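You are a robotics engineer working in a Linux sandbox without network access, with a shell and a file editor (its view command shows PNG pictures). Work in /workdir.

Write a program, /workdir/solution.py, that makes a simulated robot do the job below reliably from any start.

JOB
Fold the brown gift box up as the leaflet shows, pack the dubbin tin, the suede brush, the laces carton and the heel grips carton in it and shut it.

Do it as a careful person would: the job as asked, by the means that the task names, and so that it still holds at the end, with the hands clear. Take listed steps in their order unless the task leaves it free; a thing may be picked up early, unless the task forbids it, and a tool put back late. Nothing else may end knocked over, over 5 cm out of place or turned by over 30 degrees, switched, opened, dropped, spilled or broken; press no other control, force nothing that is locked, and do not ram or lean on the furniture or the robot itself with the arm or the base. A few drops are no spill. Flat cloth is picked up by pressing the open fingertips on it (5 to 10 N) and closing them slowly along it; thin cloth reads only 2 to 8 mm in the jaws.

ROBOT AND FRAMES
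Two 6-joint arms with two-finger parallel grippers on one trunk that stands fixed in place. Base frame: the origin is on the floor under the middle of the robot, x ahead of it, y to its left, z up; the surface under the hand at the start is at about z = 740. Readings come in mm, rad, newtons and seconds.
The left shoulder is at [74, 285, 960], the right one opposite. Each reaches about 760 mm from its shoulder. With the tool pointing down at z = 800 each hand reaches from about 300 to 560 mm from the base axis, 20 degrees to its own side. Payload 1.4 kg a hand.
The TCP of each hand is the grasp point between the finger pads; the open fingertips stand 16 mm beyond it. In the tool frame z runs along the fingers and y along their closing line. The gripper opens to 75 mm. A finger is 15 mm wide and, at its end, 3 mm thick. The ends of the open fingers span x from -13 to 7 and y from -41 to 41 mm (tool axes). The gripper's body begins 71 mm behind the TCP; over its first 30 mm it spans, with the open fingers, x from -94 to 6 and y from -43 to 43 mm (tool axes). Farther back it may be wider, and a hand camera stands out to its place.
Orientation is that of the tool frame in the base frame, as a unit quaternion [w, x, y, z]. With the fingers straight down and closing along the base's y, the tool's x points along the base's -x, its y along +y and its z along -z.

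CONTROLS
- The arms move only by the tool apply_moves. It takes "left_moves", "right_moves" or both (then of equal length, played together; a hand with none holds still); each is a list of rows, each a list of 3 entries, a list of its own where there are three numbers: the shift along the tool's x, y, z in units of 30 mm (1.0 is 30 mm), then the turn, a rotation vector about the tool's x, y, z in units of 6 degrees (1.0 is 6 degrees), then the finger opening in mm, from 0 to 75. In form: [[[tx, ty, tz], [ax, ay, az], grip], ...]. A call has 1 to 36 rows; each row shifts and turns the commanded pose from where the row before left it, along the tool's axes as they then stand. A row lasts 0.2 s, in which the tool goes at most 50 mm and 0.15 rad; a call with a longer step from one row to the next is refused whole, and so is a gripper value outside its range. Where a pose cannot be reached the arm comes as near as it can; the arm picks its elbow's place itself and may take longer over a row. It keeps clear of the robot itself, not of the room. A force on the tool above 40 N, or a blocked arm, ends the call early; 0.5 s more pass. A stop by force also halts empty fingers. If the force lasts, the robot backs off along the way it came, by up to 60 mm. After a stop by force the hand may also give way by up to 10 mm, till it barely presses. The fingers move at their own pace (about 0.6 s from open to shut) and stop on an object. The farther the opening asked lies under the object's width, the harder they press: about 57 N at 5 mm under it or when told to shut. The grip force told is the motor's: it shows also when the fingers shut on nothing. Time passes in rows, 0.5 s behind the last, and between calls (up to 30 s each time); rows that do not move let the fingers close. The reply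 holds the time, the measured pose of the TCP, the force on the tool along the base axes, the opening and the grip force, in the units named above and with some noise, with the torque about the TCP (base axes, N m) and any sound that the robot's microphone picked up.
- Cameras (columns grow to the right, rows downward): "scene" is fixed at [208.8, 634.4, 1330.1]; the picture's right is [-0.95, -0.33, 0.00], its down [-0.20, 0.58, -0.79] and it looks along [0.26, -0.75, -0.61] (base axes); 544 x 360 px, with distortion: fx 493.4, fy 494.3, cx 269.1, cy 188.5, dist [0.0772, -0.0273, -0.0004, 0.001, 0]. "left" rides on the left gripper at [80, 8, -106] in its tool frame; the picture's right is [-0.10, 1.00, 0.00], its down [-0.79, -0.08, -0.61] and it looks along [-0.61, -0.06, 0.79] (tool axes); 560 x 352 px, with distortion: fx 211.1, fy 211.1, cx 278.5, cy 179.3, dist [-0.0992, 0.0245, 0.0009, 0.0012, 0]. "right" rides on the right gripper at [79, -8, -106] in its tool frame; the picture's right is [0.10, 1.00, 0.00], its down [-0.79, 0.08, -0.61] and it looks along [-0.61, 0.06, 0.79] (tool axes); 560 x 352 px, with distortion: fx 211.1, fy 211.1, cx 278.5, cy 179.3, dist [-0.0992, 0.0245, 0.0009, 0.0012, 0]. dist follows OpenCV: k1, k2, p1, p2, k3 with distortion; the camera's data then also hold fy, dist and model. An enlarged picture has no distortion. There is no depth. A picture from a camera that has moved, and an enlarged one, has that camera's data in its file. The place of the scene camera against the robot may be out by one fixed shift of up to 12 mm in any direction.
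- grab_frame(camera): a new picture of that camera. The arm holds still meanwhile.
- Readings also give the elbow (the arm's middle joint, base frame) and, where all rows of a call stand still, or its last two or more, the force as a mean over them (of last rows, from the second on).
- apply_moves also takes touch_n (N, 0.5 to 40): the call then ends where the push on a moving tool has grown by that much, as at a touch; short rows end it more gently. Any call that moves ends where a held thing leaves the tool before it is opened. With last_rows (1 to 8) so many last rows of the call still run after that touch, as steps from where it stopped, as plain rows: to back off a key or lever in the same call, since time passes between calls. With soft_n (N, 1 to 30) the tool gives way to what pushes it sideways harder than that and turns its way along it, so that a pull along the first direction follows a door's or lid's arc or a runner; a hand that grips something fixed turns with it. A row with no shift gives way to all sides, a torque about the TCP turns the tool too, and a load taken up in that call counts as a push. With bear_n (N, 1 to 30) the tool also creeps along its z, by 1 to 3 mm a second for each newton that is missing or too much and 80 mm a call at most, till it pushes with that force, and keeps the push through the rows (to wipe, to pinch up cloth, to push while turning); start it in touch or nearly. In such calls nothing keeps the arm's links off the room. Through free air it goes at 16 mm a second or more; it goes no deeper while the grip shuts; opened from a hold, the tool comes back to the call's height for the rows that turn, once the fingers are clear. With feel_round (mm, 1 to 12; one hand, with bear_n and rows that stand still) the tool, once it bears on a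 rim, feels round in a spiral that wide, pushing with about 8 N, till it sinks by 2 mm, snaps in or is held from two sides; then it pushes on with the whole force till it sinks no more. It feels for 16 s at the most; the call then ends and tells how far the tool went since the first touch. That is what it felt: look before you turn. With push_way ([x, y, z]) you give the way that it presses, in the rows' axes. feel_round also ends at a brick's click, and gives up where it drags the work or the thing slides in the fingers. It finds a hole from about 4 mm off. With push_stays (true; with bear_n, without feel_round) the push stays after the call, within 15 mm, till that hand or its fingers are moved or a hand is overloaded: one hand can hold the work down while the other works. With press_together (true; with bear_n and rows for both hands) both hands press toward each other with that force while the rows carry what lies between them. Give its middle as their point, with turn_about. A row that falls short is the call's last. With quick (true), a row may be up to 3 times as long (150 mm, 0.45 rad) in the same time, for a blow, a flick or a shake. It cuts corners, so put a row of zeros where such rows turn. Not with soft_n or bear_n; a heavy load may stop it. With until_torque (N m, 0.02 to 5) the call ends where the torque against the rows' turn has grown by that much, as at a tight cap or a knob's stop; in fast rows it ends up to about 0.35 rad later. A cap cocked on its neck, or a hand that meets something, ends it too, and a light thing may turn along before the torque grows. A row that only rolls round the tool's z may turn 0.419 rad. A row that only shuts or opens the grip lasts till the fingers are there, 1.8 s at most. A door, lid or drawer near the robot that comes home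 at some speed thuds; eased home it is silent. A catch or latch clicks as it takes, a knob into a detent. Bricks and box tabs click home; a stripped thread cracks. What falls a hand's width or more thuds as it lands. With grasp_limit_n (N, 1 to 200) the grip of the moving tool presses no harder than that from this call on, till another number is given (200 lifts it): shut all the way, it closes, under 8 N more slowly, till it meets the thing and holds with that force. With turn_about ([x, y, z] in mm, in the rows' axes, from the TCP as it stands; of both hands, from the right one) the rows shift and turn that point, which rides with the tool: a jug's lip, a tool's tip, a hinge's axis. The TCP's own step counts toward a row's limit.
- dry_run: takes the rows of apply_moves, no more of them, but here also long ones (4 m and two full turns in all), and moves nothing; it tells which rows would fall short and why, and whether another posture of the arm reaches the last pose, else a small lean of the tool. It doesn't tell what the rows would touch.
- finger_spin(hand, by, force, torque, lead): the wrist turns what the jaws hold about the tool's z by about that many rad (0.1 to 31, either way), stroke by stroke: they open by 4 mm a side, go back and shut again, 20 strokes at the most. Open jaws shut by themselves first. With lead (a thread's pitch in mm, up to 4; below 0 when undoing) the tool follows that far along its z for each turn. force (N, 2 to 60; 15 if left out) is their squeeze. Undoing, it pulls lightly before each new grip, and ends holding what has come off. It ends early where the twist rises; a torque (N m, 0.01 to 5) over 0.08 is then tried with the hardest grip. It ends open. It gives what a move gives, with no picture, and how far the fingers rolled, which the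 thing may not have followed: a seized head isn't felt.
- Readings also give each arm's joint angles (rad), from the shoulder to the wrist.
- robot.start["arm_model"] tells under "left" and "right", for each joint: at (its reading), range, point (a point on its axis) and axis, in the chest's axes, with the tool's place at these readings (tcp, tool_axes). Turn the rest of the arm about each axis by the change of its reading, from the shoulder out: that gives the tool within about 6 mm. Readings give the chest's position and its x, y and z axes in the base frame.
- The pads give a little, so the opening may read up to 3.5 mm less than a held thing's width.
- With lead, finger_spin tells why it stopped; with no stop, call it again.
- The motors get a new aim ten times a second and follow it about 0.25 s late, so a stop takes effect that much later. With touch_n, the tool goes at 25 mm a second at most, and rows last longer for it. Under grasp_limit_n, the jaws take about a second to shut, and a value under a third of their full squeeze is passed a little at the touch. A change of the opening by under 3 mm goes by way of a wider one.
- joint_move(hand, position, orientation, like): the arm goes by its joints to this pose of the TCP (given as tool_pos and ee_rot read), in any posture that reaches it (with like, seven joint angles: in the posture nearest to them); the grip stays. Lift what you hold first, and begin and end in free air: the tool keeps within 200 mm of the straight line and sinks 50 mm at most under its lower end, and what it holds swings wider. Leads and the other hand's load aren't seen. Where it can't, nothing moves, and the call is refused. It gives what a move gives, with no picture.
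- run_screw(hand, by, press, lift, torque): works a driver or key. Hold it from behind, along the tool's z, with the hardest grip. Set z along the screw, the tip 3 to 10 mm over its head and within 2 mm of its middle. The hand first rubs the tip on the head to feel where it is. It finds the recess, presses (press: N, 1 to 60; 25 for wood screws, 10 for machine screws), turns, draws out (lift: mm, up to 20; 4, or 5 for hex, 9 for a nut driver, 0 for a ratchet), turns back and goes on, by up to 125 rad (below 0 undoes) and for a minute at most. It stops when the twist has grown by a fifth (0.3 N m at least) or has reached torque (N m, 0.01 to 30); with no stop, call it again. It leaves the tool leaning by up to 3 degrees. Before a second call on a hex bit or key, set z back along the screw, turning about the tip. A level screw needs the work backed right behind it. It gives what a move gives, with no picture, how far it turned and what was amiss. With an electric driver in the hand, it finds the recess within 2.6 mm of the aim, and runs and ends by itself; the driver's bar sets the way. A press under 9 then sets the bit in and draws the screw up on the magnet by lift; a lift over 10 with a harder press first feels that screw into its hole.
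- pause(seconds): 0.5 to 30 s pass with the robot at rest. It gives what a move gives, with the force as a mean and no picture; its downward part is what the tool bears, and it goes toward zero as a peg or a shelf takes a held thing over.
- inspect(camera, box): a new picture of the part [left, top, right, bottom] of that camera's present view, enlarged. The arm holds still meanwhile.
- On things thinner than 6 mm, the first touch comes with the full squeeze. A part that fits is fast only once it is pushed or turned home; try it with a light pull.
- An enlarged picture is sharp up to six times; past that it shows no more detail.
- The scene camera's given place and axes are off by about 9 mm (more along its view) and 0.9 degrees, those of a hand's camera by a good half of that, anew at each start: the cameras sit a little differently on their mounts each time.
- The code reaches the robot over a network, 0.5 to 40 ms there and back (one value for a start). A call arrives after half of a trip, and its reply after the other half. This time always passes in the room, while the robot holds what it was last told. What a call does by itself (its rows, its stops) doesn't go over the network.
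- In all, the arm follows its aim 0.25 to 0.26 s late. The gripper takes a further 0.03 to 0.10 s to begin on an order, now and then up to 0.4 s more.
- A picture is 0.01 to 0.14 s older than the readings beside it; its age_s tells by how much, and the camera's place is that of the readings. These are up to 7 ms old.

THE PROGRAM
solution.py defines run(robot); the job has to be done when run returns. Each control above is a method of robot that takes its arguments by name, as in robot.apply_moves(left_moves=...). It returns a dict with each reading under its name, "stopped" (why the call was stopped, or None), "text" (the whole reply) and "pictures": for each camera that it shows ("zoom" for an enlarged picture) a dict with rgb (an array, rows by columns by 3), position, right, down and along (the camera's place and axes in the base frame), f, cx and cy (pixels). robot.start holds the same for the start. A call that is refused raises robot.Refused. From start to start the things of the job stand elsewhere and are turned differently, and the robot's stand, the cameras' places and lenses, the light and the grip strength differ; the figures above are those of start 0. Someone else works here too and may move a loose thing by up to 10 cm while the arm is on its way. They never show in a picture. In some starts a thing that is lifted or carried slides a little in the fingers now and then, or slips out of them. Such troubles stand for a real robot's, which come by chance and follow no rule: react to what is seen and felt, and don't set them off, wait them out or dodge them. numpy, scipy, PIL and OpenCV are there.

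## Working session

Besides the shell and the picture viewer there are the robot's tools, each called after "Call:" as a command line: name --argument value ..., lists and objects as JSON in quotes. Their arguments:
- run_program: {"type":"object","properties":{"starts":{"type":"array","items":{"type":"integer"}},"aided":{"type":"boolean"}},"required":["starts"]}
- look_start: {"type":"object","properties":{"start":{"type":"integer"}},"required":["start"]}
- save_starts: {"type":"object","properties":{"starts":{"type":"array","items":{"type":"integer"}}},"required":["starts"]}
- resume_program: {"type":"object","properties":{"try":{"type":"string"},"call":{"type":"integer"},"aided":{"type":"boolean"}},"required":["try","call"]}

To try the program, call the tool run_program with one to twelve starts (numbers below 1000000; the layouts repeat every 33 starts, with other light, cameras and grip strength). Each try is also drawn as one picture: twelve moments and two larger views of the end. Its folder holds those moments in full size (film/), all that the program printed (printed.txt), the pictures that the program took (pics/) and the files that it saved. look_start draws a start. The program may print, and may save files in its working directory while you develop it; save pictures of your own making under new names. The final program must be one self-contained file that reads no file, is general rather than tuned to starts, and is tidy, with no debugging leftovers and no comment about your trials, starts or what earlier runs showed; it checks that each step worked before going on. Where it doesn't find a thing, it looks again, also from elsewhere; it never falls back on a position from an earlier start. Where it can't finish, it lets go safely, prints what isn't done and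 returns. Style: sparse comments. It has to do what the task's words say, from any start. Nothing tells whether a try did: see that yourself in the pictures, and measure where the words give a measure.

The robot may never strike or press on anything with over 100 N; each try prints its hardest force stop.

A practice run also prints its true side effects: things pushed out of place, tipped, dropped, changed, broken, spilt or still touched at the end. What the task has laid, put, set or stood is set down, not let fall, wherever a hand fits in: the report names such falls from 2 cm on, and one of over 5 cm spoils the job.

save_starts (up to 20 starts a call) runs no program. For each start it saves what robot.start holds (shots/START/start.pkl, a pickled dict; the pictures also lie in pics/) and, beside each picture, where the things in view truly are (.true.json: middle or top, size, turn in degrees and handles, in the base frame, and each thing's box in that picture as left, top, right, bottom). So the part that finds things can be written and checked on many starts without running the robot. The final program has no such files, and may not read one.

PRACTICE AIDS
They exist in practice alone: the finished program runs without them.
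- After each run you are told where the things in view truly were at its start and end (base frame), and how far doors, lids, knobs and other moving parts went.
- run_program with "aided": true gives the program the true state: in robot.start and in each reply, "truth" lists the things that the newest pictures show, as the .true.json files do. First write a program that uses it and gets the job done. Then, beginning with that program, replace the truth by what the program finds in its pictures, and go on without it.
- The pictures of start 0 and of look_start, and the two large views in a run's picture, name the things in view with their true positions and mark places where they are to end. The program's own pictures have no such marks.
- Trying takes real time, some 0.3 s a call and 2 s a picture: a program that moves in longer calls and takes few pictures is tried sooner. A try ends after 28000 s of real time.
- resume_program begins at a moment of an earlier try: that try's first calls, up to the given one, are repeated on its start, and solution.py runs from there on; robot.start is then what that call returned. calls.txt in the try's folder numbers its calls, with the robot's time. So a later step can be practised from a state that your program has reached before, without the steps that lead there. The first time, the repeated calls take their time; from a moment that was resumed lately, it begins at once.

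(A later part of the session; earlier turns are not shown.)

```bash
cd /workdir && cat src/world.py && cat pm.py tmp/s1.py
```

```text
# ---------------------------------------------------------------- what is known of the arms and the box

FOLDS = NAMES[1:]
JOINT_DOUBT = vec(1.2, 1.5, 2.0, 3.0, 2.5, 2.5)  # degrees, fixed for a start
PLAY_DOUBT = vec(0.45, 0.5, 0.6, 0.9, 0.7, 0.9)  # degrees, changes as a joint moves


class World:
    """A Kalman filter over the joints' errors, the box's place and its folds."""

    def __init__(self, rig, place):
        self.rig = rig
        self.mean = np.r_[np.zeros(24), place, np.zeros(len(FOLDS))]
        self.cov = np.diag(np.r_[JOINT_DOUBT, PLAY_DOUBT, JOINT_DOUBT, PLAY_DOUBT, np.zeros(3 + len(FOLDS))] ** 2)
        self.outcomes = []  # what may have become of the folds, {name: (angle, doubt)} each; the next picture decides

    @property
    def place(self):
        return self.mean[24:27].copy()

    @property
    def box(self):
        return lying(self.place)

    @property
    def angles(self):
        return dict(zip(FOLDS, self.mean[27:]))

    def loosen(self, shift, turn):
        self.cov[24:27, 24:27] += np.diag(vec(shift, shift, turn) ** 2)

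    def moved_to(self, box_in_tool, tool):
        box = tool @ box_in_tool
        self.mean[24:27] = box[0, 3], box[1, 3], heading(box[:3, 0])
        self.loosen(9, 4)

    def supposing(self, folds):
        mean, cov = self.mean.copy(), self.cov.copy()
        for name, (angle, doubt) in folds.items():
            k = 27 + FOLDS.index(name)
            mean[k], cov[k], cov[:, k] = angle, 0, 0
            cov[k, k] = doubt ** 2
        return mean, cov

    def expect(self, name, angle, doubt=0.0):
        self.mean, self.cov = self.supposing({name: (angle, doubt)})

    def age(self, hand):
        arm, k = self.rig.arm[hand], 6 + 12 * HANDS.index(hand)
        keep = np.ones(len(self.mean))
        keep[k:k + 6] = 0.97 * np.exp(-np.degrees(arm.travel) / 12)
        arm.travel = np.zeros(6)
        self.mean *= keep
        self.cov *= np.outer(keep, keep)
        self.cov[k:k + 6, k:k + 6] += np.diag(PLAY_DOUBT ** 2 * (1 - keep[k:k + 6] ** 2))

    def picture(self, hand, held=None):
        arm = self.rig.arm[hand]
        reply = self.rig.robot.grab_frame(camera=hand)
        view = View(reply["pictures"][hand])
        if arm.mount is None or arm.mount_quality < 0.4 and arm.width > 70:
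            mount, quality = camera_mount(view, inv(arm.read) @ view.T, arm.width)
            print("mount", hand, mount[:3, 3], round(quality, 2))  #dev
            if quality >= arm.mount_quality:
                arm.mount, arm.mount_quality = mount, quality
        view.mask = finger_mask(view, view.T @ inv(arm.mount), arm.width, held)
        other = self.rig.arm[OTHER[hand]]
        mask_balls(view, self.camera(hand), hull(other.hand, other.q + other.offset, other.width), RADII + 3)
        self.reply = reply  #dev
        self.age(hand)
        return view

    def camera(self, hand):
        return self.rig.arm[hand].true() @ self.rig.arm[hand].mount

    def fitted(self, hand, view, mean, cov):
        """The fit of a hand's picture to that belief, and the belief after it."""
        arm, k = self.rig.arm[hand], 12 * HANDS.index(hand)
        free = [j for j in range(27, len(mean)) if cov[j, j] > 0.01]
        pick = np.eye(len(mean))
        A = np.r_[pick[k:k + 6] + pick[k + 6:k + 12], pick[24:27], pick[free]]
        S = A @ cov @ A.T
        L, known = np.linalg.cholesky(S), dict(zip(FOLDS, mean[27:]))

        def scene(z):
            y = A @ mean + L @ z
            camera = arm_frames(hand, arm.q + np.radians(y[:6]))[-1] @ arm.mount
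            return [inv(lying(y[6:9])) @ camera], {**known, **{FOLDS[j - 27]: a for j, a in zip(free, y[9:])}}

        fit = Fit([view], scene, np.full(len(S), 1.3))
        left = np.linalg.inv(np.eye(len(S)) + 0.5 * (fit.H - np.eye(len(S))) / 1.3 ** 2)
        gain = cov @ A.T @ np.linalg.inv(S)
        return fit, mean + gain @ L @ fit.x, cov - gain @ (S - L @ left @ L.T) @ gain.T

    def believe(self, mean, cov):
        self.mean, self.cov = mean, cov
        for i, h in enumerate(HANDS):
            self.rig.arm[h].set_offset(np.radians(mean[12 * i:12 * i + 6] + mean[12 * i + 6:12 * i + 12]))

    def take(self, hand, view):
        """Takes the picture into account if it shows the box about as believed."""
        priors = [self.supposing(folds) for folds in self.outcomes or [{}]]
        tried = [(*self.fitted(hand, view, *prior), prior) for prior in priors]
        fit, mean, cov, prior = max(tried, key=lambda t: (t[0].quality - 0.27) * t[0].count)
        self.fit = fit  #dev
        self.outcomes and print("   outcomes", [(round(t[0].quality, 2), t[0].count) for t in tried])  #dev
        if fit.count < 25 or fit.quality < 0.32:
            self.mean, self.cov = prior
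            return False
        self.believe(mean, cov)
        self.outcomes = []
        return True

    def measure(self, hand, view, name):
        """Reads a fold's angle off a picture that has been taken into account, however far it is from the belief."""
        tried, values = scan_fold(view, inv(self.box) @ self.camera(hand), self.angles, name, -6, 126)
        near = abs(tried - self.angles[name]) < 5
        best = np.argmax(values + 0.7 * near + 0.1 * values * near)
        print("   measure", name, round(self.angles[name]), "->", tried[best], values[best].round(1), values[abs(tried - tried[best]) > 14].max().round(1))  #dev
        if values[best] > 1.5 and not near[best]:
            self.expect(name, tried[best], 4)

    def try_place(self, views, place, doubt):
        """The belief after the pictures, with the box near that place: (merit, quality, mean, cov)."""
        mean, cov, fits = self.mean.copy(), self.cov.copy(), []
        mean[24:27], cov[24:27], cov[:, 24:27] = place, 0, 0
        cov[24:27, 24:27] = np.diag(vec(doubt, doubt, 2.5) ** 2)
        for hand, view in views.items():
            fit, *after = self.fitted(hand, view, mean, cov)
            fits.append(fit)
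            if fit.count >= 25 and fit.quality > 0.33:
                mean, cov = after
        quality = max((f.quality for f in fits if f.count >= 60), default=0)
        return sum((f.quality - 0.3) * f.count for f in fits), quality, mean, cov

    def search(self, views, places, doubt):
        """Looks for the box at these places, and at those that would look much like the best of them."""
        tried = [self.try_place(views, place, doubt) for place in places]
        x, y, turn = max(tried, key=lambda t: t[0])[2][24:27]
        twins = [(43, 0), (-43, 0)] + [(u, 180) for u in (-43, 0, 43, 110)] * bool(max(self.mean[27:]) < 20)
        tried += [self.try_place(views, (*move_pts(lying((x, y, turn)), u * EX)[:2], wrap(turn + more)), 10) for u, more in twins]
        _, quality, mean, cov = max(tried, key=lambda t: t[0])
        print("search", [(round(t[0]), round(t[1], 2)) for t in tried], mean[24:27])  #dev
        if quality > 0.41:
            self.believe(mean, cov)
            self.loosen(8 * bool(self.outcomes), 0)
        return quality > 0.41
# pm.py run ncol scale calls... : montage of logged pictures by call number (a:b ranges allowed)
import sys,pickle,glob,os,numpy as np,cv2
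from PIL import Image
run=sys.argv[1]
if run=='-': run=max(glob.glob('/workdir/runs/*'),key=os.path.getmtime)
else: run=sorted(glob.glob(f'/workdir/runs/{run}*'))[0]
L=pickle.load(open(run+'/log.pkl','rb')); ncol=int(sys.argv[2]); sc=float(sys.argv[3]); ks=[]
for a in sys.argv[4:] or [f'1:{len(L)}']:
    ks+=list(range(*map(int,a.split(':')))) if ':' in a else [int(a)]
ims=[]
for k in ks:
    if k<len(L):
      for n,p in (L[k][2].get('pictures') or {}).items():
        im=np.ascontiguousarray(p['rgb']); f=sc*560/im.shape[1]; im=cv2.resize(im,None,fx=f,fy=f,interpolation=cv2.INTER_AREA if f<1 else cv2.INTER_CUBIC)
        cv2.putText(im,f"{k} {L[k][1].get('camera','')}",(4,14),0,.5,(255,255,0),1,cv2.LINE_AA); ims.append(im)
h=max(i.shape[0] for i in ims); w=max(i.shape[1] for i in ims); M=np.zeros(((len(ims)+ncol-1)//ncol*h,ncol*w,3),np.uint8)
for k,i in enumerate(ims): M[k//ncol*h:k//ncol*h+i.shape[0],k%ncol*w:k%ncol*w+i.shape[1]]=i
Image.fromarray(M).save('/workdir/tmp/m.png'); print(run,len(ims))
from lib import *
TN={'front':'front wall','rim':'wall top','inner':'inner wall','back':'back wall','lid':'lid','flap':'lid flap'}
for _s,_n in((1,'left'),(-1,'right')):
    TN['side',_s]=_n+' side'; TN['front ear',_s]=_n+' front ear'; TN['back ear',_s]=_n+' back ear'; TN['wing',_s]=_n+' lid wing'
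class R: pass
def worlds(run):
    """yields (call, hand, view, W before the picture, truth dict)"""
    L=pickle.load(open(run+'/log.pkl','rb')); M=pickle.load(open(run+'/meta.pkl','rb')); last=None
    for i,(n,kw,r,C) in enumerate(L):
        if 'left_tool_pos' in r: last=r
        if i in M:
            m=M[i]; h=kw['camera']; rob=R(); rob.start=last; rig=Rig(rob); W=World(rig,(0,0,0)); W.believe(m['mean'].copy(),m['cov'].copy()); rig.arm[h].mount=m['mount']
            v=View(r['pictures'][h]); v.mask=np.unpackbits(m['mask'])[:v.rgb.shape[0]*v.rgb.shape[1]].reshape(v.rgb.shape[:2])
            T={t['name']:t for t in r.get('truth') or []}
            yield i,h,v,W,{k:T['brown gift box '+n]['now'] for k,n in TN.items() if 'brown gift box '+n in T},T
if __name__=='__main__':
  out=[]
  for run in sys.argv[1:]:
    for i,h,v,W,A,T in worlds(glob.glob(f'runs/{run}*')[0]):
        names=[k for k in A if W.cov[27+FOLDS.index(k),27+FOLDS.index(k)]>60]
        if not names or not W.take(h,v): continue
        for k in names:
            t0=time.time(); a,val=scan_fold(v,inv(W.box)@W.camera(h),W.angles,k,-6,120); j=val.argmax(); second=val[abs(a-a[j])>14].max()
            print(run[4:],i,h[0],TN[k],'true',round(A[k]),'fit',round(W.angles[k]),'scan',a[j],round(val[j],1),'2nd',round(second,1),'at true',round(val[abs(a-A[k]).argmin()],1))
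```

```bash
cd /workdir && cat src/fit.py
```

```text
# ---------------------------------------------------------------- fitting the card to pictures

def in_polygon(pts, poly):
    x, y = pts[..., 0, None], pts[..., 1, None]
    a, b = poly, np.roll(poly, -1, 0)
    cross = (a[:, 1] > y) != (b[:, 1] > y)
    at = a[:, 0] + (y - a[:, 1]) * (b[:, 0] - a[:, 0]) / np.where(a[:, 1] == b[:, 1], 1, b[:, 1] - a[:, 1])
    return (cross & (x < at)).sum(-1) % 2 == 1


NAMES = list(PANELS)
OUTLINES = [np.array(PANELS[n][3], float) for n in NAMES]


def card_marks(step=9.0):
    """Points along the cuts and creases: place, outward direction, panel, and the crease's panel or -1."""
    marks = []
    for k, outline in [*enumerate(OUTLINES), *((0, np.array(s)) for s in SLOTS)]:
        hole = len(outline) == 4 and k == 0 and abs(outline[0, 0]) < 60
        for a, b in zip(outline, np.roll(outline, -1, 0)):
            length = np.linalg.norm(b - a)
            if length < 7:
                continue
            out = vec(b[1] - a[1], a[0] - b[0]) / length
            if in_polygon((a + b) / 2 + 0.3 * out, outline) != hole:
                out = -out
            n = max(1, round((length - 3) / step))
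            for t in (np.arange(n) + 0.5) / n:
                p = a + (b - a) * (1.5 + t * (length - 3)) / length
                beyond = [j for j, o in enumerate(OUTLINES) if j != k and in_polygon(p + 0.5 * out, o)]
                if not beyond:
                    marks.append((*p, *out, k, -1))
                elif PANELS[NAMES[beyond[0]]][0] == NAMES[k]:
                    marks.append((*p, *out, k, beyond[0]))
    return np.array(marks)


MARKS = card_marks()


def all_panel_poses(angles):
    out = {}
    for name, (parent, point, axis, _) in PANELS.items():
        out[name] = np.eye(4) if parent is None else out[parent] @ about(
            (*point, CARD / 2), (*axis, 0), angles.get(name, 0.0))
    return np.array([out[n] for n in NAMES])


def finger_mask(view, tool, width, held=None):
    """Where the hand's own fingers and body, and the corners of what it holds, stand in its picture."""
    mask = np.zeros(view.rgb.shape[:2], np.uint8)
    parts = [[(x, y, z) for x in (8, -95) for y in (-50, 50) for z in (-68, -80)]]
    for s in (1, -1):
        parts.append([(x, s * (width / 2 + y), z) for z, xs, ys in (
            (18, (-8, 7), (-2, 5)), (-25, (-45, 8), (-2, 14)), (-72, (-95, 8), (-2, 28))) for x in xs for y in ys])
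    for part in parts + ([] if held is None else [held]):
        px = view.pixels(move_pts(tool, part))
        cv2.fillConvexPoly(mask, cv2.convexHull(np.clip(px, -5e3, 5e3).astype(np.int32)), 1)
    return cv2.dilate(mask, np.ones((5, 5), np.uint8))


def mask_balls(view, camera, centres, radii):
    """Masks the balls that stand in the picture, such as those of the other hand."""
    local = move_pts(inv(camera), centres)
    ahead = local[:, 2] > np.maximum(0.45 * np.linalg.norm(local, axis=1), 1.5 * radii)
    for px, size in zip(view.pixels(centres[ahead], camera), view.f[0] * radii[ahead] / local[ahead, 2]):
        cv2.circle(view.mask, (round(px[0]), round(px[1])), round(size), 1, -1)


class Sight:
    """The marks of the card as one picture should show them, and how well it shows them at each sideways shift."""

    SUB = 2

    def __init__(self, view, camera, angles, reach, panels=None):
        frames = all_panel_poses(angles)
        eye = camera[:3, 3]
        m = MARKS if panels is None else MARKS[np.isin(MARKS[:, 4], [NAMES.index(n) for n in panels])]
        k, child, out = m[:, 4].astype(int), m[:, 5].astype(int), np.c_[m[:, 2:4], 0 * m[:, 0]]
        local_eye = np.einsum("nji,nj->ni", frames[:, :3, :3], eye - frames[:, :3, 3])
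        local = np.c_[m[:, :2], np.full(len(m), CARD / 2)]
        to_eye = local_eye[k] - local
        to_eye /= np.linalg.norm(to_eye, axis=1)[:, None]
        facing, above = (to_eye * out).sum(1), to_eye[:, 2]
        bent = np.radians([angles.get(n, 0.0) for n in NAMES])[child] * (child >= 0)
        corner = abs(bent) > 0.45
        crease, face = (child >= 0) & ~corner, (child < 0) & (facing > 0.12)
        beyond = above * np.cos(bent) - facing * np.sin(bent)
        inward = np.c_[-np.sin(bent / 2), np.cos(bent / 2)] * np.sign(bent)[:, None]
        grazing = np.c_[above, -facing] / (np.hypot(above, facing) + 1e-9)[:, None]
        grazing *= -np.sign((grazing * inward).sum(1))[:, None]
        hollow = (above * bent > 0) & (beyond * bent > 0)
        off = np.where(hollow[:, None], inward / np.maximum(np.cos(bent / 2), 0.4)[:, None],
                       np.where((above * beyond > 0)[:, None], -inward, grazing))
        off = np.where(corner[:, None], off, np.c_[0 * above, np.sign(above) * ~face])
        local = np.c_[local + CARD / 2 * (off[:, :1] * out + off[:, 1:] * EZ), np.ones(len(m))]
        P = np.einsum("nij,nj->ni", frames[k], local)[:, :3]
        keep = ~crease | (above > 0.15)
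        for j, F in enumerate(frames):
            q, e = (P - F[:3, 3]) @ F[:3, :3], local_eye[j]
            with np.errstate(divide="ignore", invalid="ignore"):
                t = (CARD / 2 - q[:, 2]) / (e[2] - q[:, 2])
            hit = (t > 0) & (t < 1) & (k != j) & (child != j) & (abs(q[:, 2] - CARD / 2) > 1.7)
            if hit.any():
                keep[hit] &= ~in_polygon((q[hit] + t[hit, None] * (e - q[hit]))[:, :2], OUTLINES[j])

        def shifted(d):
            return view.pixels(P + np.einsum("nij,nj->ni", frames[k][:, :3, :3], d), camera) - px

        px = view.pixels(P, camera)
        along = shifted(np.c_[-m[:, 3], m[:, 2], 0 * k] * 0.1) * 10
        scale = np.linalg.norm(along, axis=1) + 1e-9
        normal = along[:, ::-1] * (1, -1) / scale[:, None]
        wide = abs((shifted(np.where(crease[:, None], out * 4.5, EZ * CARD)) * normal).sum(1))
        keep &= view.inside(px, 4) & ((P - eye) @ camera[:3, 2] > 25) & (scale > 0.12)
        keep &= (~crease | (wide > 1.0))
        if view.mask is not None:
            at = np.clip(px, 0, view.size - 1).astype(int)
            keep &= view.mask[at[:, 1], at[:, 0]] == 0
        self.view, self.reach = view, reach
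        self.k, self.local, self.px, self.normal = k[keep], local[keep], px[keep], normal[keep]
        self.crease, self.face, self.corner = crease[keep], face[keep], corner[keep]
        self.score = self.scores(along[keep], wide[keep]) if keep.any() and reach else np.zeros((0, 2 * reach * self.SUB + 1))

    def scores(self, along, wide):
        view, sub, pad = self.view, self.SUB, 14
        s = np.arange(-(self.reach + pad) * sub, (self.reach + pad) * sub + 1) / sub
        length = np.clip(4 * np.linalg.norm(along, axis=1), 3, 9)
        t = np.linspace(-1, 1, 7)[None, :, None] * (along * (length / np.linalg.norm(along, axis=1))[:, None])[:, None]
        grid = (self.px[:, None, None] + t[:, :, None] + s[:, None] * self.normal[:, None, None]).astype(np.float32)
        grid = grid.reshape(-1, len(s), 2)
        strip = cv2.remap(view.tones(), grid, None, cv2.INTER_LINEAR, borderValue=(0, 0, 0, 1))
        strip = strip.reshape(len(self.px), 7, len(s), 4).mean(1)
        total = np.cumsum(strip, 1)
        rows, mid = np.arange(len(strip))[:, None], np.arange(pad * sub, len(s) - pad * sub)[None]

        def mean(lo, hi):
            lo, hi = (np.round(np.broadcast_to(x, len(strip)) * sub).astype(int)[:, None] for x in (lo, hi))
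            return (total[rows, mid + hi] - total[rows, mid + lo - 1]) / (hi - lo + 1)[..., None]

        half = np.clip(wide / 2, 0.5, 7)
        core = np.maximum(half - 0.5, 0.5) * np.where(self.crease, 0.7, 1)
        near, far = half + 0.8, half + np.where(self.crease, 1.8 + 0.7 * half, 2.3)
        middle, left, right = mean(-core, core), mean(-far, -near), mean(near, far)
        dl, dr = left[..., 0] - middle[..., 0], right[..., 0] - middle[..., 0]
        dark = np.maximum(0.75 * np.minimum(dl, dr) + 0.25 * np.minimum(np.maximum(dl, dr), 3 * np.minimum(dl, dr)), 0)

        def jump(at):
            slope = (mean(at + 3, at + 5) - mean(at + 0.5, at + 2.5) + mean(at - 2.5, at - 0.5) - mean(at - 5, at - 3)) / 2
            return np.linalg.norm((mean(at + 0.5, at + 2) - mean(at - 2, at - 0.5) - slope)[..., :3] * (1, 1.5, 1.5), axis=-1)

        r = dark / np.where(self.crease, 0.03, np.clip(0.04 * wide, 0.04, 0.2))[:, None]
        borders = (jump(-half) + jump(half)) / 0.2
        r = np.where(self.face[:, None], np.maximum(r, borders), np.where(self.crease[:, None], r, jump(0) / 0.05))
        score = r * r / (1 + r * r) * (0.8 + 0.2 * r / np.maximum(ndimage.maximum_filter1d(r, 13, 1), 1e-6)) ** 3
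        return (score * (np.maximum(left[..., 3], right[..., 3]) < 0.05)).astype(np.float32)

    def shifts(self, camera, angles):
        P = np.einsum("nij,nj->ni", all_panel_poses(angles)[self.k], self.local)[:, :3]
        return ((self.view.pixels(P, camera) - self.px) * self.normal).sum(1)


def carried_by(name):
    """The panel and those that hang on it."""
    return [name, *(n for child in NAMES if PANELS[child][0] == name for n in carried_by(child))]


def scan_fold(view, camera, angles, name, low, high):
    """How well the picture shows the panel at each angle: the angles, and a value for each."""
    tried = np.arange(low, high + 1, 1.5 if name in ("back", "lid") else 3)
    values = []
    for a in tried:
        score = Sight(view, camera, {**angles, name: a}, 6, carried_by(name)).score
        near = score[:, 8:17] * np.exp(-0.5 * (np.arange(-4, 5) / 3.5) ** 2)
        values.append((near.max(1, initial=0) - 0.5 * score.mean(1) - 0.25).sum())
    return tried, np.array(values)


def climb(score, J, prior_at, x, widths):
    """Moves x (in units of its prior spread) so that the shifts J x sit on peaks of the score rows."""
    s = (np.arange(score.shape[1]) - score.shape[1] // 2) / Sight.SUB
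    for width in widths:
        for _ in range(3):
            w = score * np.exp(-0.5 * ((s - (J @ x)[:, None]) / width) ** 2)
            mass = w.sum(1) + 1e-9
            target = w @ s / mass
            weight = np.minimum(mass / (Sight.SUB * min(width, 1.5) * 1.5), 1) ** 2 / (0.5 + width) ** 2
            H = (J.T * weight) @ J + np.eye(len(x))
            x = np.linalg.solve(H, (J.T * weight) @ target + prior_at)
    return x, H


def score_at(score, shifts):
    at = np.clip(np.round(shifts * Sight.SUB).astype(int) + score.shape[1] // 2, 0, score.shape[1] - 1)
    return score[np.arange(len(score)), at]


class Fit:
    """Finds the parameters for which scene(x) = (camera poses in the box frame, folds) matches the pictures."""

    def __init__(self, views, scene, spread, panels=None, tries=6000):
        spread = np.array(spread, float)
        rng = np.random.default_rng(0)
        x = np.zeros(len(spread))
        for stage, reach in enumerate((None, 8, 5)):
            cameras, angles = scene(x * spread)
            if reach is None:
                probe = [Sight(v, c, angles, 1, panels) for v, c in zip(views, cameras)]
                swing = np.linalg.norm(self.slopes(probe, scene, x, spread), axis=1)
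                reach = int(np.clip(2.8 * np.percentile(swing, 80), 6, 45)) if len(swing) else 6
            sights = [Sight(v, c, angles, reach, panels) for v, c in zip(views, cameras)]
            score = np.concatenate([s.score for s in sights])
            J = self.slopes(sights, scene, x, spread)
            if len(score) < 4:
                self.x, self.H, self.count, self.quality, self.sights = x * spread, np.eye(len(x)), 0, 0.0, []
                self.sigma = spread
                return
            score -= 0.7 * score.mean(1, keepdims=True)
            peaks = np.maximum(score, 0)
            if stage == 0:
                step = self.search(score, peaks, J, rng, tries, reach)
            else:
                step, H = climb(peaks, J, -x, np.zeros(len(x)), (2.5, 1.5, 1) if stage == 1 else (1.2, 0.8))
            x = x + step
        self.x, self.H, self.sights = x * spread, H, sights
        self.sigma = np.sqrt(np.diag(np.linalg.inv(H))) * spread
        self.hits = score_at(ndimage.maximum_filter1d(peaks, 3, 1), J @ step)
        self.k = np.concatenate([s.k for s in sights])
        self.count, self.quality = len(self.hits), float(self.hits.mean())

    @staticmethod
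    def slopes(sights, scene, x, spread):
        columns = []
        for d in np.eye(len(x)) * 0.02:
            cameras, angles = scene((x + d) * spread)
            columns.append(np.concatenate([s.shifts(c, angles) for s, c in zip(sights, cameras)]) / 0.02)
        return np.array(columns).T

    @staticmethod
    def search(score, peaks, J, rng, tries, reach):
        n = J.shape[1]
        X, value = rng.normal(size=(tries, n)) * 1.1, None
        for blur, noise in ((reach / 9, 0.35), (reach / 14, 0.18), (reach / 22, 0.08), (reach / 30, 0)):
            soft = ndimage.gaussian_filter1d(score, max(blur, 0.7) * Sight.SUB, axis=1) * max(blur / 1.2, 1)
            value = score_at(soft, X @ J.T).sum(1) - 0.25 * (X * X).sum(1)
            X = X[np.argsort(-value)[:60]]
            if noise:
                X = np.concatenate([X, np.repeat(X, tries // 120, 0) + noise * rng.normal(size=(tries // 120 * 60, n))])
        ends = [climb(peaks, J, np.zeros(n), x, (3, 2, 1.2))[0] for x in X[:48:6]]
        return max(ends, key=lambda x: score_at(score, J @ x).sum() - 0.25 * x @ x)


# Outline of a finger: (z, x) of the slanted edge of its inner face, (z, thickness) of its straight edge.
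FINGER_SLANT = np.array([(-32, -38.9), (-24, -33.4), (-16, -28.2), (-8, -23.2), (0, -18), (6, -12.9), (10, -9.3),
                         (13, -6.7)])
FINGER_BACK = np.array([(-54, 24.2), (-46, 22.3), (-38, 19), (-30, 15.6), (-22, 12.3), (-14, 9), (-6, 6.8), (0, 5.7),
                        (6, 4.7), (10, 3.9)])


def camera_mount(view, mount, width):
    """The camera's true pose on the tool, from the outline of the fingers in its picture, and how well it fits."""
    marks = []
    for s in (1, -1):
        marks += [((x, s * width / 2, z), (d, 0, 1), -EX)
                  for (z, x), d in zip(FINGER_SLANT, np.gradient(*FINGER_SLANT.T[::-1]))]
        marks += [((6, s * (width / 2 + y), z), (0, s * d, 1), s * EY)
                  for (z, y), d in zip(FINGER_BACK, np.gradient(*FINGER_BACK.T[::-1]))]
        marks.append(((6, s * (width / 2 + 1.3), 16), EY, EX))
    P, along, outward = np.array(marks).transpose(1, 0, 2)

    def camera(x):
        return mount @ pose(rotv(np.radians(x[:3] * 0.5)), x[3:] * (4, 4, 7))

    x = np.zeros(6)
    for reach in (40, 6):
        px = view.pixels(P, camera(x))
        t = view.pixels(P + 0.1 * along, camera(x)) - px
        t /= np.linalg.norm(t, axis=1)[:, None]
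        n = t[:, ::-1] * (1, -1)
        n *= np.sign(((view.pixels(P + 0.1 * outward, camera(x)) - px) * n).sum(1))[:, None]
        s = np.arange(-2 * reach - 4, 2 * reach + 5) / 2
        grid = px[:, None, None] + vec(-1.2, 0, 1.2)[:, None, None] * t[:, None, None] + s[:, None] * n[:, None, None]
        strip = cv2.remap(view.tones(), grid.reshape(-1, len(s), 2).astype(np.float32), None, cv2.INTER_LINEAR)
        strip = strip.reshape(len(P), 3, len(s), 4).mean(1)
        light = np.exp(strip[..., 0])
        warm = light * (0.5 + strip[..., 1] + strip[..., 2])
        r = np.maximum(2 * (warm[:, 6:-2] - warm[:, 2:-6]) / (light[:, 8:] + light[:, :-8]), 0)
        score = r / (r + 0.3) * (r / np.maximum(ndimage.maximum_filter1d(r, 9, 1), 1e-6)) ** 4
        J = np.array([((view.pixels(P, camera(x + d)) - px) * n).sum(1) / 0.02 for d in np.eye(6) * 0.02]).T
        score, J = np.tile(score, (5, 1)), np.tile(J, (5, 1))
        if reach > 6:
            step = Fit.search(score - 0.7 * score.mean(1, keepdims=True), 2 * score, J, np.random.default_rng(0), 6000,
                              reach)
        else:
            step = climb(2 * score, J, -x, np.zeros(6), (2, 1.2, 0.8))[0]
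        x = x + step
    return camera(x), float(score_at(score, J @ step).mean())
```

```bash
cd /workdir && ./py pm.py 077_start81 2 1.0 692 702 717 719 && cp tmp/m.png tmp/m1.png && ./py pm.py 077_start70 2 1.0 663 672 676 677 && cp tmp/m.png tmp/m2.png; ls runs/077_start81
```

```text
/workdir/runs/077_start81 3
/workdir/runs/077_start70 4
calls.txt
ck_find-things_12_31.2.pkl
ck_fold-back-wall-up_556_978.1.pkl
ck_fold-flap-up_540_929.3.pkl
ck_fold-left-back-ear-in_315_536.8.pkl
ck_fold-left-front-ear-in_264_431.4.pkl
ck_fold-left-wing-up_449_776.6.pkl
ck_fold-right-back-ear-in_299_501.6.pkl
ck_fold-right-front-ear-in_281_466.1.pkl
ck_fold-right-wing-up_495_858.4.pkl
ck_fold-sides-up_157_287.3.pkl
ck_pack-dubbin-tin_685_1138.3.pkl
ck_pack-heel-grips-carton_624_1060.7.pkl
ck_pack-laces-carton_596_1025.9.pkl
ck_pack-suede-brush_658_1110.4.pkl
ck_roll-front-wall-over_373_640.7.pkl
ck_shut-lid_718_1200.8.pkl
ck_turn-box_246_392.5.pkl
dev.txt
film
film.png
log.pkl
meta.pkl
pics
printed.txt
solution.py
```

View /workdir/tmp/m1.png

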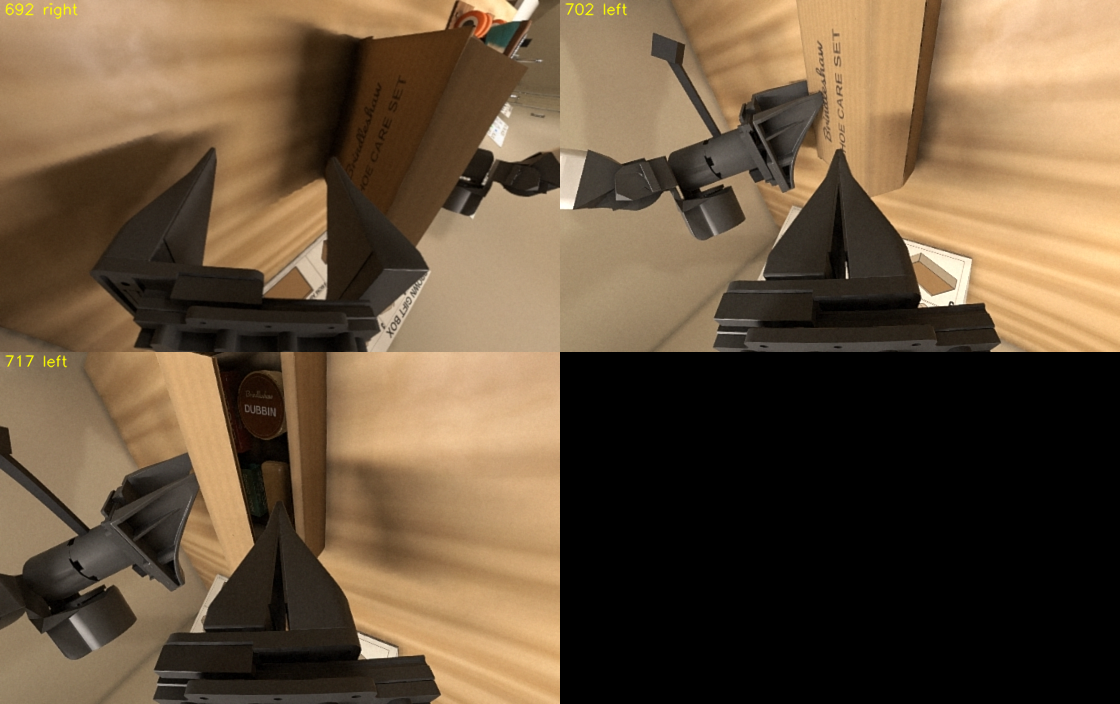

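View /workdir/tmp/m2.png

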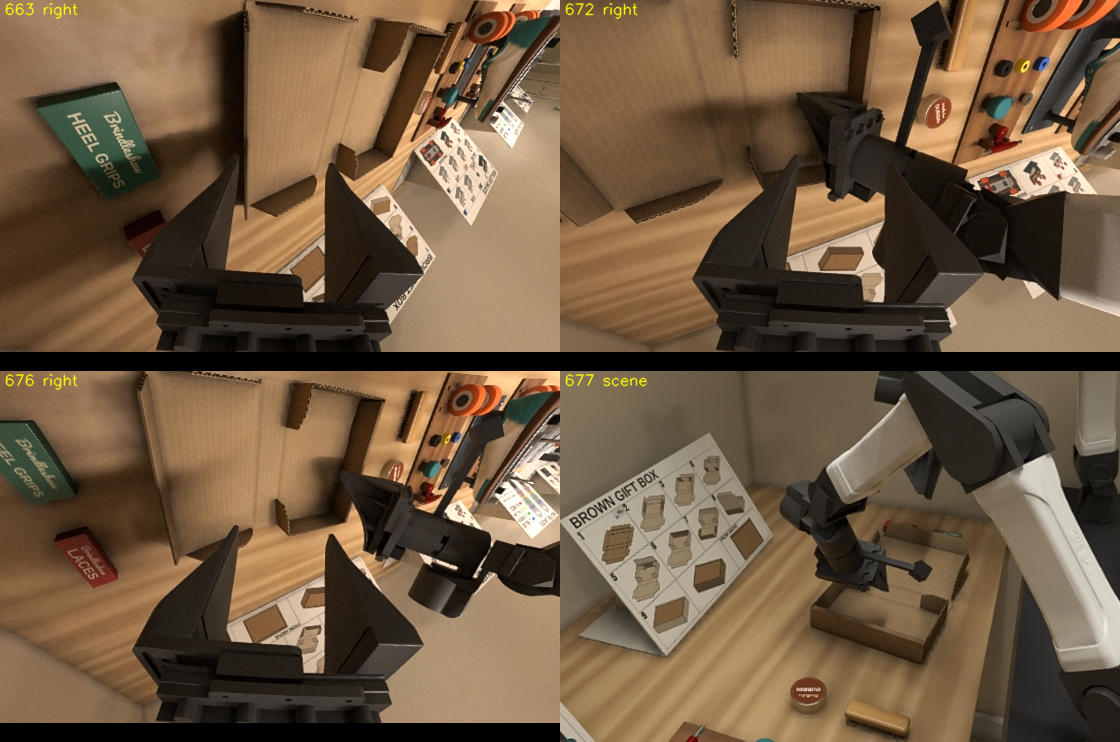

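```bash
cd /workdir && grep -h inside runs/077_start72/dev.txt runs/077_start81/dev.txt | cut -c1-100; cat tmp/ed.py; cat src/plan.py | sed -n 1,125p
```

```text
   inside [(0.27, [-2.0, -3.0]), (0.27, [-2.0, -3.0])]
   inside [(0.36, [-2.0, -3.0]), (0.34, [-2.0, -3.0])]
   inside [(0.25, [11.0, 2.0]), (0.04, [65.0, 81.0])]
   inside [(0.27, [-4.0, 5.0]), (0.06, [-35.0, -76.0])]
   inside [(0.44, [-2.0, -2.0]), (0.44, [-2.0, -2.0])]
   inside [(0.36, [1.0, 1.0]), (0.36, [2.0, -0.0])]
   inside [(0.07, [-56.0, 8.0]), (0.06, [-58.0, 6.0])]
   inside [(0.24, [0.0, 3.0]), (0.05, [-23.0, -34.0])]
import sys
def sub(f,a,b,n=1):
    p=f'/workdir/src/{f}.py'; s=open(p).read()
    assert s.count(a)>=1,(f,'missing',a[:60]); assert n==0 or s.count(a)==n,(f,s.count(a),a[:60])
    open(p,'w').write(s.replace(a,b))
def between(f,a,b,new):
    p=f'/workdir/src/{f}.py'; s=open(p).read(); assert s.count(a)==1,(f,s.count(a),a); i=s.index(a); j=s.index(b,i+1) if b else len(s)
    open(p,'w').write(s[:i]+new+s[j:])


# ---------------------------------------------------------------- room to move

# Balls (x, y, z, radius) on a finger, on the tool, on the wrist and on the forearm.
FINGER = np.array([(x, thick / 2, z, thick / 2) for z, thick, slant, count in (
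    (14.5, 3, -4, 2), (5, 5, -13, 2), (-5, 7, -21, 3), (-16, 10, -28, 3), (-27, 14, -35, 3), (-39, 19, -45, 4), (-54, 24, -60, 4))
                   for x in np.linspace(slant + thick / 2, 6 - thick / 2, count)])
ON_TOOL = np.array([(x, y, -82, 13) for x in (-84, -57, -30, -4) for y in (-38, 0, 38)]
                   + [(-44, 0, z, 32) for z in (-115, -140, -166)]
                   + [(10, 0, -120, 10), (35, 0, -120, 10), (60, 0, -120, 10), (88, 0, -116, 22)], float)
ON_WRIST = np.array([(45, 0, -74, 33), (75, 0, -74, 33), (0, 0, -37, 36), (0, 0, 0, 44)], float)
ON_FOREARM = np.array([(245 * t, 0, 60 * t, 38) for t in (0, 0.2, 0.4, 0.6, 0.8)], float)
RADII = np.r_[FINGER[:, 3], FINGER[:, 3], ON_TOOL[:, 3], ON_WRIST[:, 3], ON_FOREARM[:, 3]]
ON_FINGER = np.arange(len(RADII)) < 2 * len(FINGER)
ON_CAMERA = np.r_[np.zeros(2 * len(FINGER)), ON_TOOL[:, 0] > 0, np.zeros(len(ON_WRIST) + len(ON_FOREARM))] > 0
BOUNDS = np.array([(*o.min(0), 0, *o.max(0), CARD) for o in OUTLINES]).reshape(-1, 2, 3)


def hull(hand, q, grip):
    frames = arm_frames(hand, q)
    finger = FINGER[:, :3] + (0, grip / 2, 0)
    return np.r_[move_pts(frames[-1], np.r_[finger, finger * (1, -1, 1), ON_TOOL[:, :3]]),
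                 move_pts(frames[3], ON_WRIST[:, :3]), move_pts(frames[2], ON_FOREARM[:, :3])]


def hull_at(hand, step):
    return hull(hand, joints_for(hand, step.T)[0], step.grip)


def apart(A, B):
    """The least gap between any of the hulls A and the hull B."""
    return (cdist(np.reshape(A, (-1, 3)), B).reshape(-1, len(RADII), len(RADII)) - RADII[:, None] - RADII).min()


def from_trunk(P):
    return np.where(P[:, 2] < 1000, P[:, 0] - RADII - np.where(ON_CAMERA, 158, 169), 99).min()


class Room:
    """What stands in the way of an arm: card, blocks (pose, corners), the table and the trunk."""

    def __init__(self, box, angles, blocks):
        card = list(zip(box @ all_panel_poses(angles), BOUNDS))
        self.frames = np.array([inv(T) for T, _ in card + blocks])
        self.bounds = np.array([b for _, b in card + blocks], float)
        self.lying = [k for k, (T, b) in enumerate(card) if move_pts(T, b)[:, 2].max() < TABLE + 6]

    def distances(self, P):
        local = P @ self.frames[:, :3, :3].transpose(0, 2, 1) + self.frames[:, None, :3, 3]
        out = np.maximum(self.bounds[:, None, 0] - local, local - self.bounds[:, None, 1])
        return np.linalg.norm(np.maximum(out, 0), axis=2) + np.minimum(out.max(2), 0)

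    def clearance(self, P, touching=None):
        """With touching, a list of panels, the fingers may touch these and whatever lies on the table."""
        d = self.distances(P) - RADII
        level = P[:, 2] - TABLE - RADII
        if touching is not None:
            d[np.ix_(self.lying + [NAMES.index(n) for n in touching], ON_FINGER)], level[ON_FINGER] = 99, 99
        return min(d.min(), level.min(), from_trunk(P))


class Trial:
    """Steps tried out on the model: merit is above 0 if the arm can do them, and grows with the room to spare."""

    def __init__(self, arm, steps, room, touching, least=3):
        hand, joints = arm.hand, []
        self.merit = 10.0
        for step in steps:
            self.merit = min(self.merit, math.degrees(arm.room(step.T)) - 2)
            if self.merit <= 0:
                return
        for step in steps:
            q = joints_for(hand, step.T)[0]
            turns, lead = strain(hand, q, step)
            aim = q + turns
            joints.append((q, aim, step.grip))
            self.merit = min(self.merit, math.degrees(np.minimum(aim - arm.offset - LOW, HIGH - aim + arm.offset).min()) - 1,
                             2 * (23 - math.degrees(abs(turns).max())), (150 - lead) / 4)
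            if self.merit <= 0:
                return
        self.true = np.array([hull(hand, q, grip) for q, _, grip in joints])
        self.aimed = np.array([hull(hand, aim - arm.offset, grip) for _, aim, grip in joints])
        self.merit = min(self.merit, *(room.clearance(P, touching) - least for P in self.true), *map(from_trunk, self.aimed))

    def beside(self, other):
        """The same for these steps while the other arm stands at its first."""
        return min(apart(self.true, other.true[0]) - 12, apart(self.aimed, other.aimed[0]) - 24,
                   apart(self.aimed, other.true[0]) - 4)


def raised(hand, T, lift):
    """That much higher, and drawn in toward the shoulder if it has to be."""
    inward = unit((vec(60, 300 * SIDE[hand], 0) - T[:3, 3]) * (1, 1, 0))
    for back in range(0, 80, 10):
        out = pose(p=lift * EZ + back * inward) @ T
        if joints_for(hand, out)[1] > 0.03:
            break
    return out


def by_joints(hand, a, b, degrees=5.0):
    qa, qb = joints_for(hand, a.T)[0], joints_for(hand, b.T)[0]
    n = math.ceil(max(np.degrees(abs(qb - qa) / (0.8, 1, 1, 1.4, 1.4, 1.6)).max() / degrees, 1))
    return [Step(arm_frames(hand, qa + (qb - qa) * (i + 1) / n)[-1], b.grip, at=b.at) for i in range(n - 1)] + [b]


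def detours(hand, a, b):
    """Steps to pass on the way from a to b: the plainest first, then ever wilder ones."""
    def lifted(step, up):
        return [Step(raised(hand, step.T, up), b.grip)] if up else []

    for up, down in ((0, 0), (40, 0), (0, 40), (40, 40), (80, 40), (40, 80), (80, 80), (120, 120), (160, 160)):
        yield lifted(a, up) + lifted(b, down)
    rng = np.random.default_rng(0)
    qa, qb = joints_for(hand, a.T)[0], joints_for(hand, b.T)[0]
    for k in range(500):
        wild = min(0.3 + k / 200, 1)
        vias = [pose(p=wild * rng.uniform((-110, -110, 0), (110, 110, 220))) @ arm_frames(hand, qa + t * (qb - qa))[-1]
                for t in np.sort(np.clip(rng.uniform(-0.4, 1.4, 2), 0, 1))]
        yield lifted(a, rng.choice((0, 25, 60))) + [Step(raised(hand, T, 0), b.grip) for T in vias] + lifted(b, rng.choice((0, 25, 60)))


def rest_step(hand):
    return Step(pose(DOWN, (270, 290 * SIDE[hand], 900)), 75)
```

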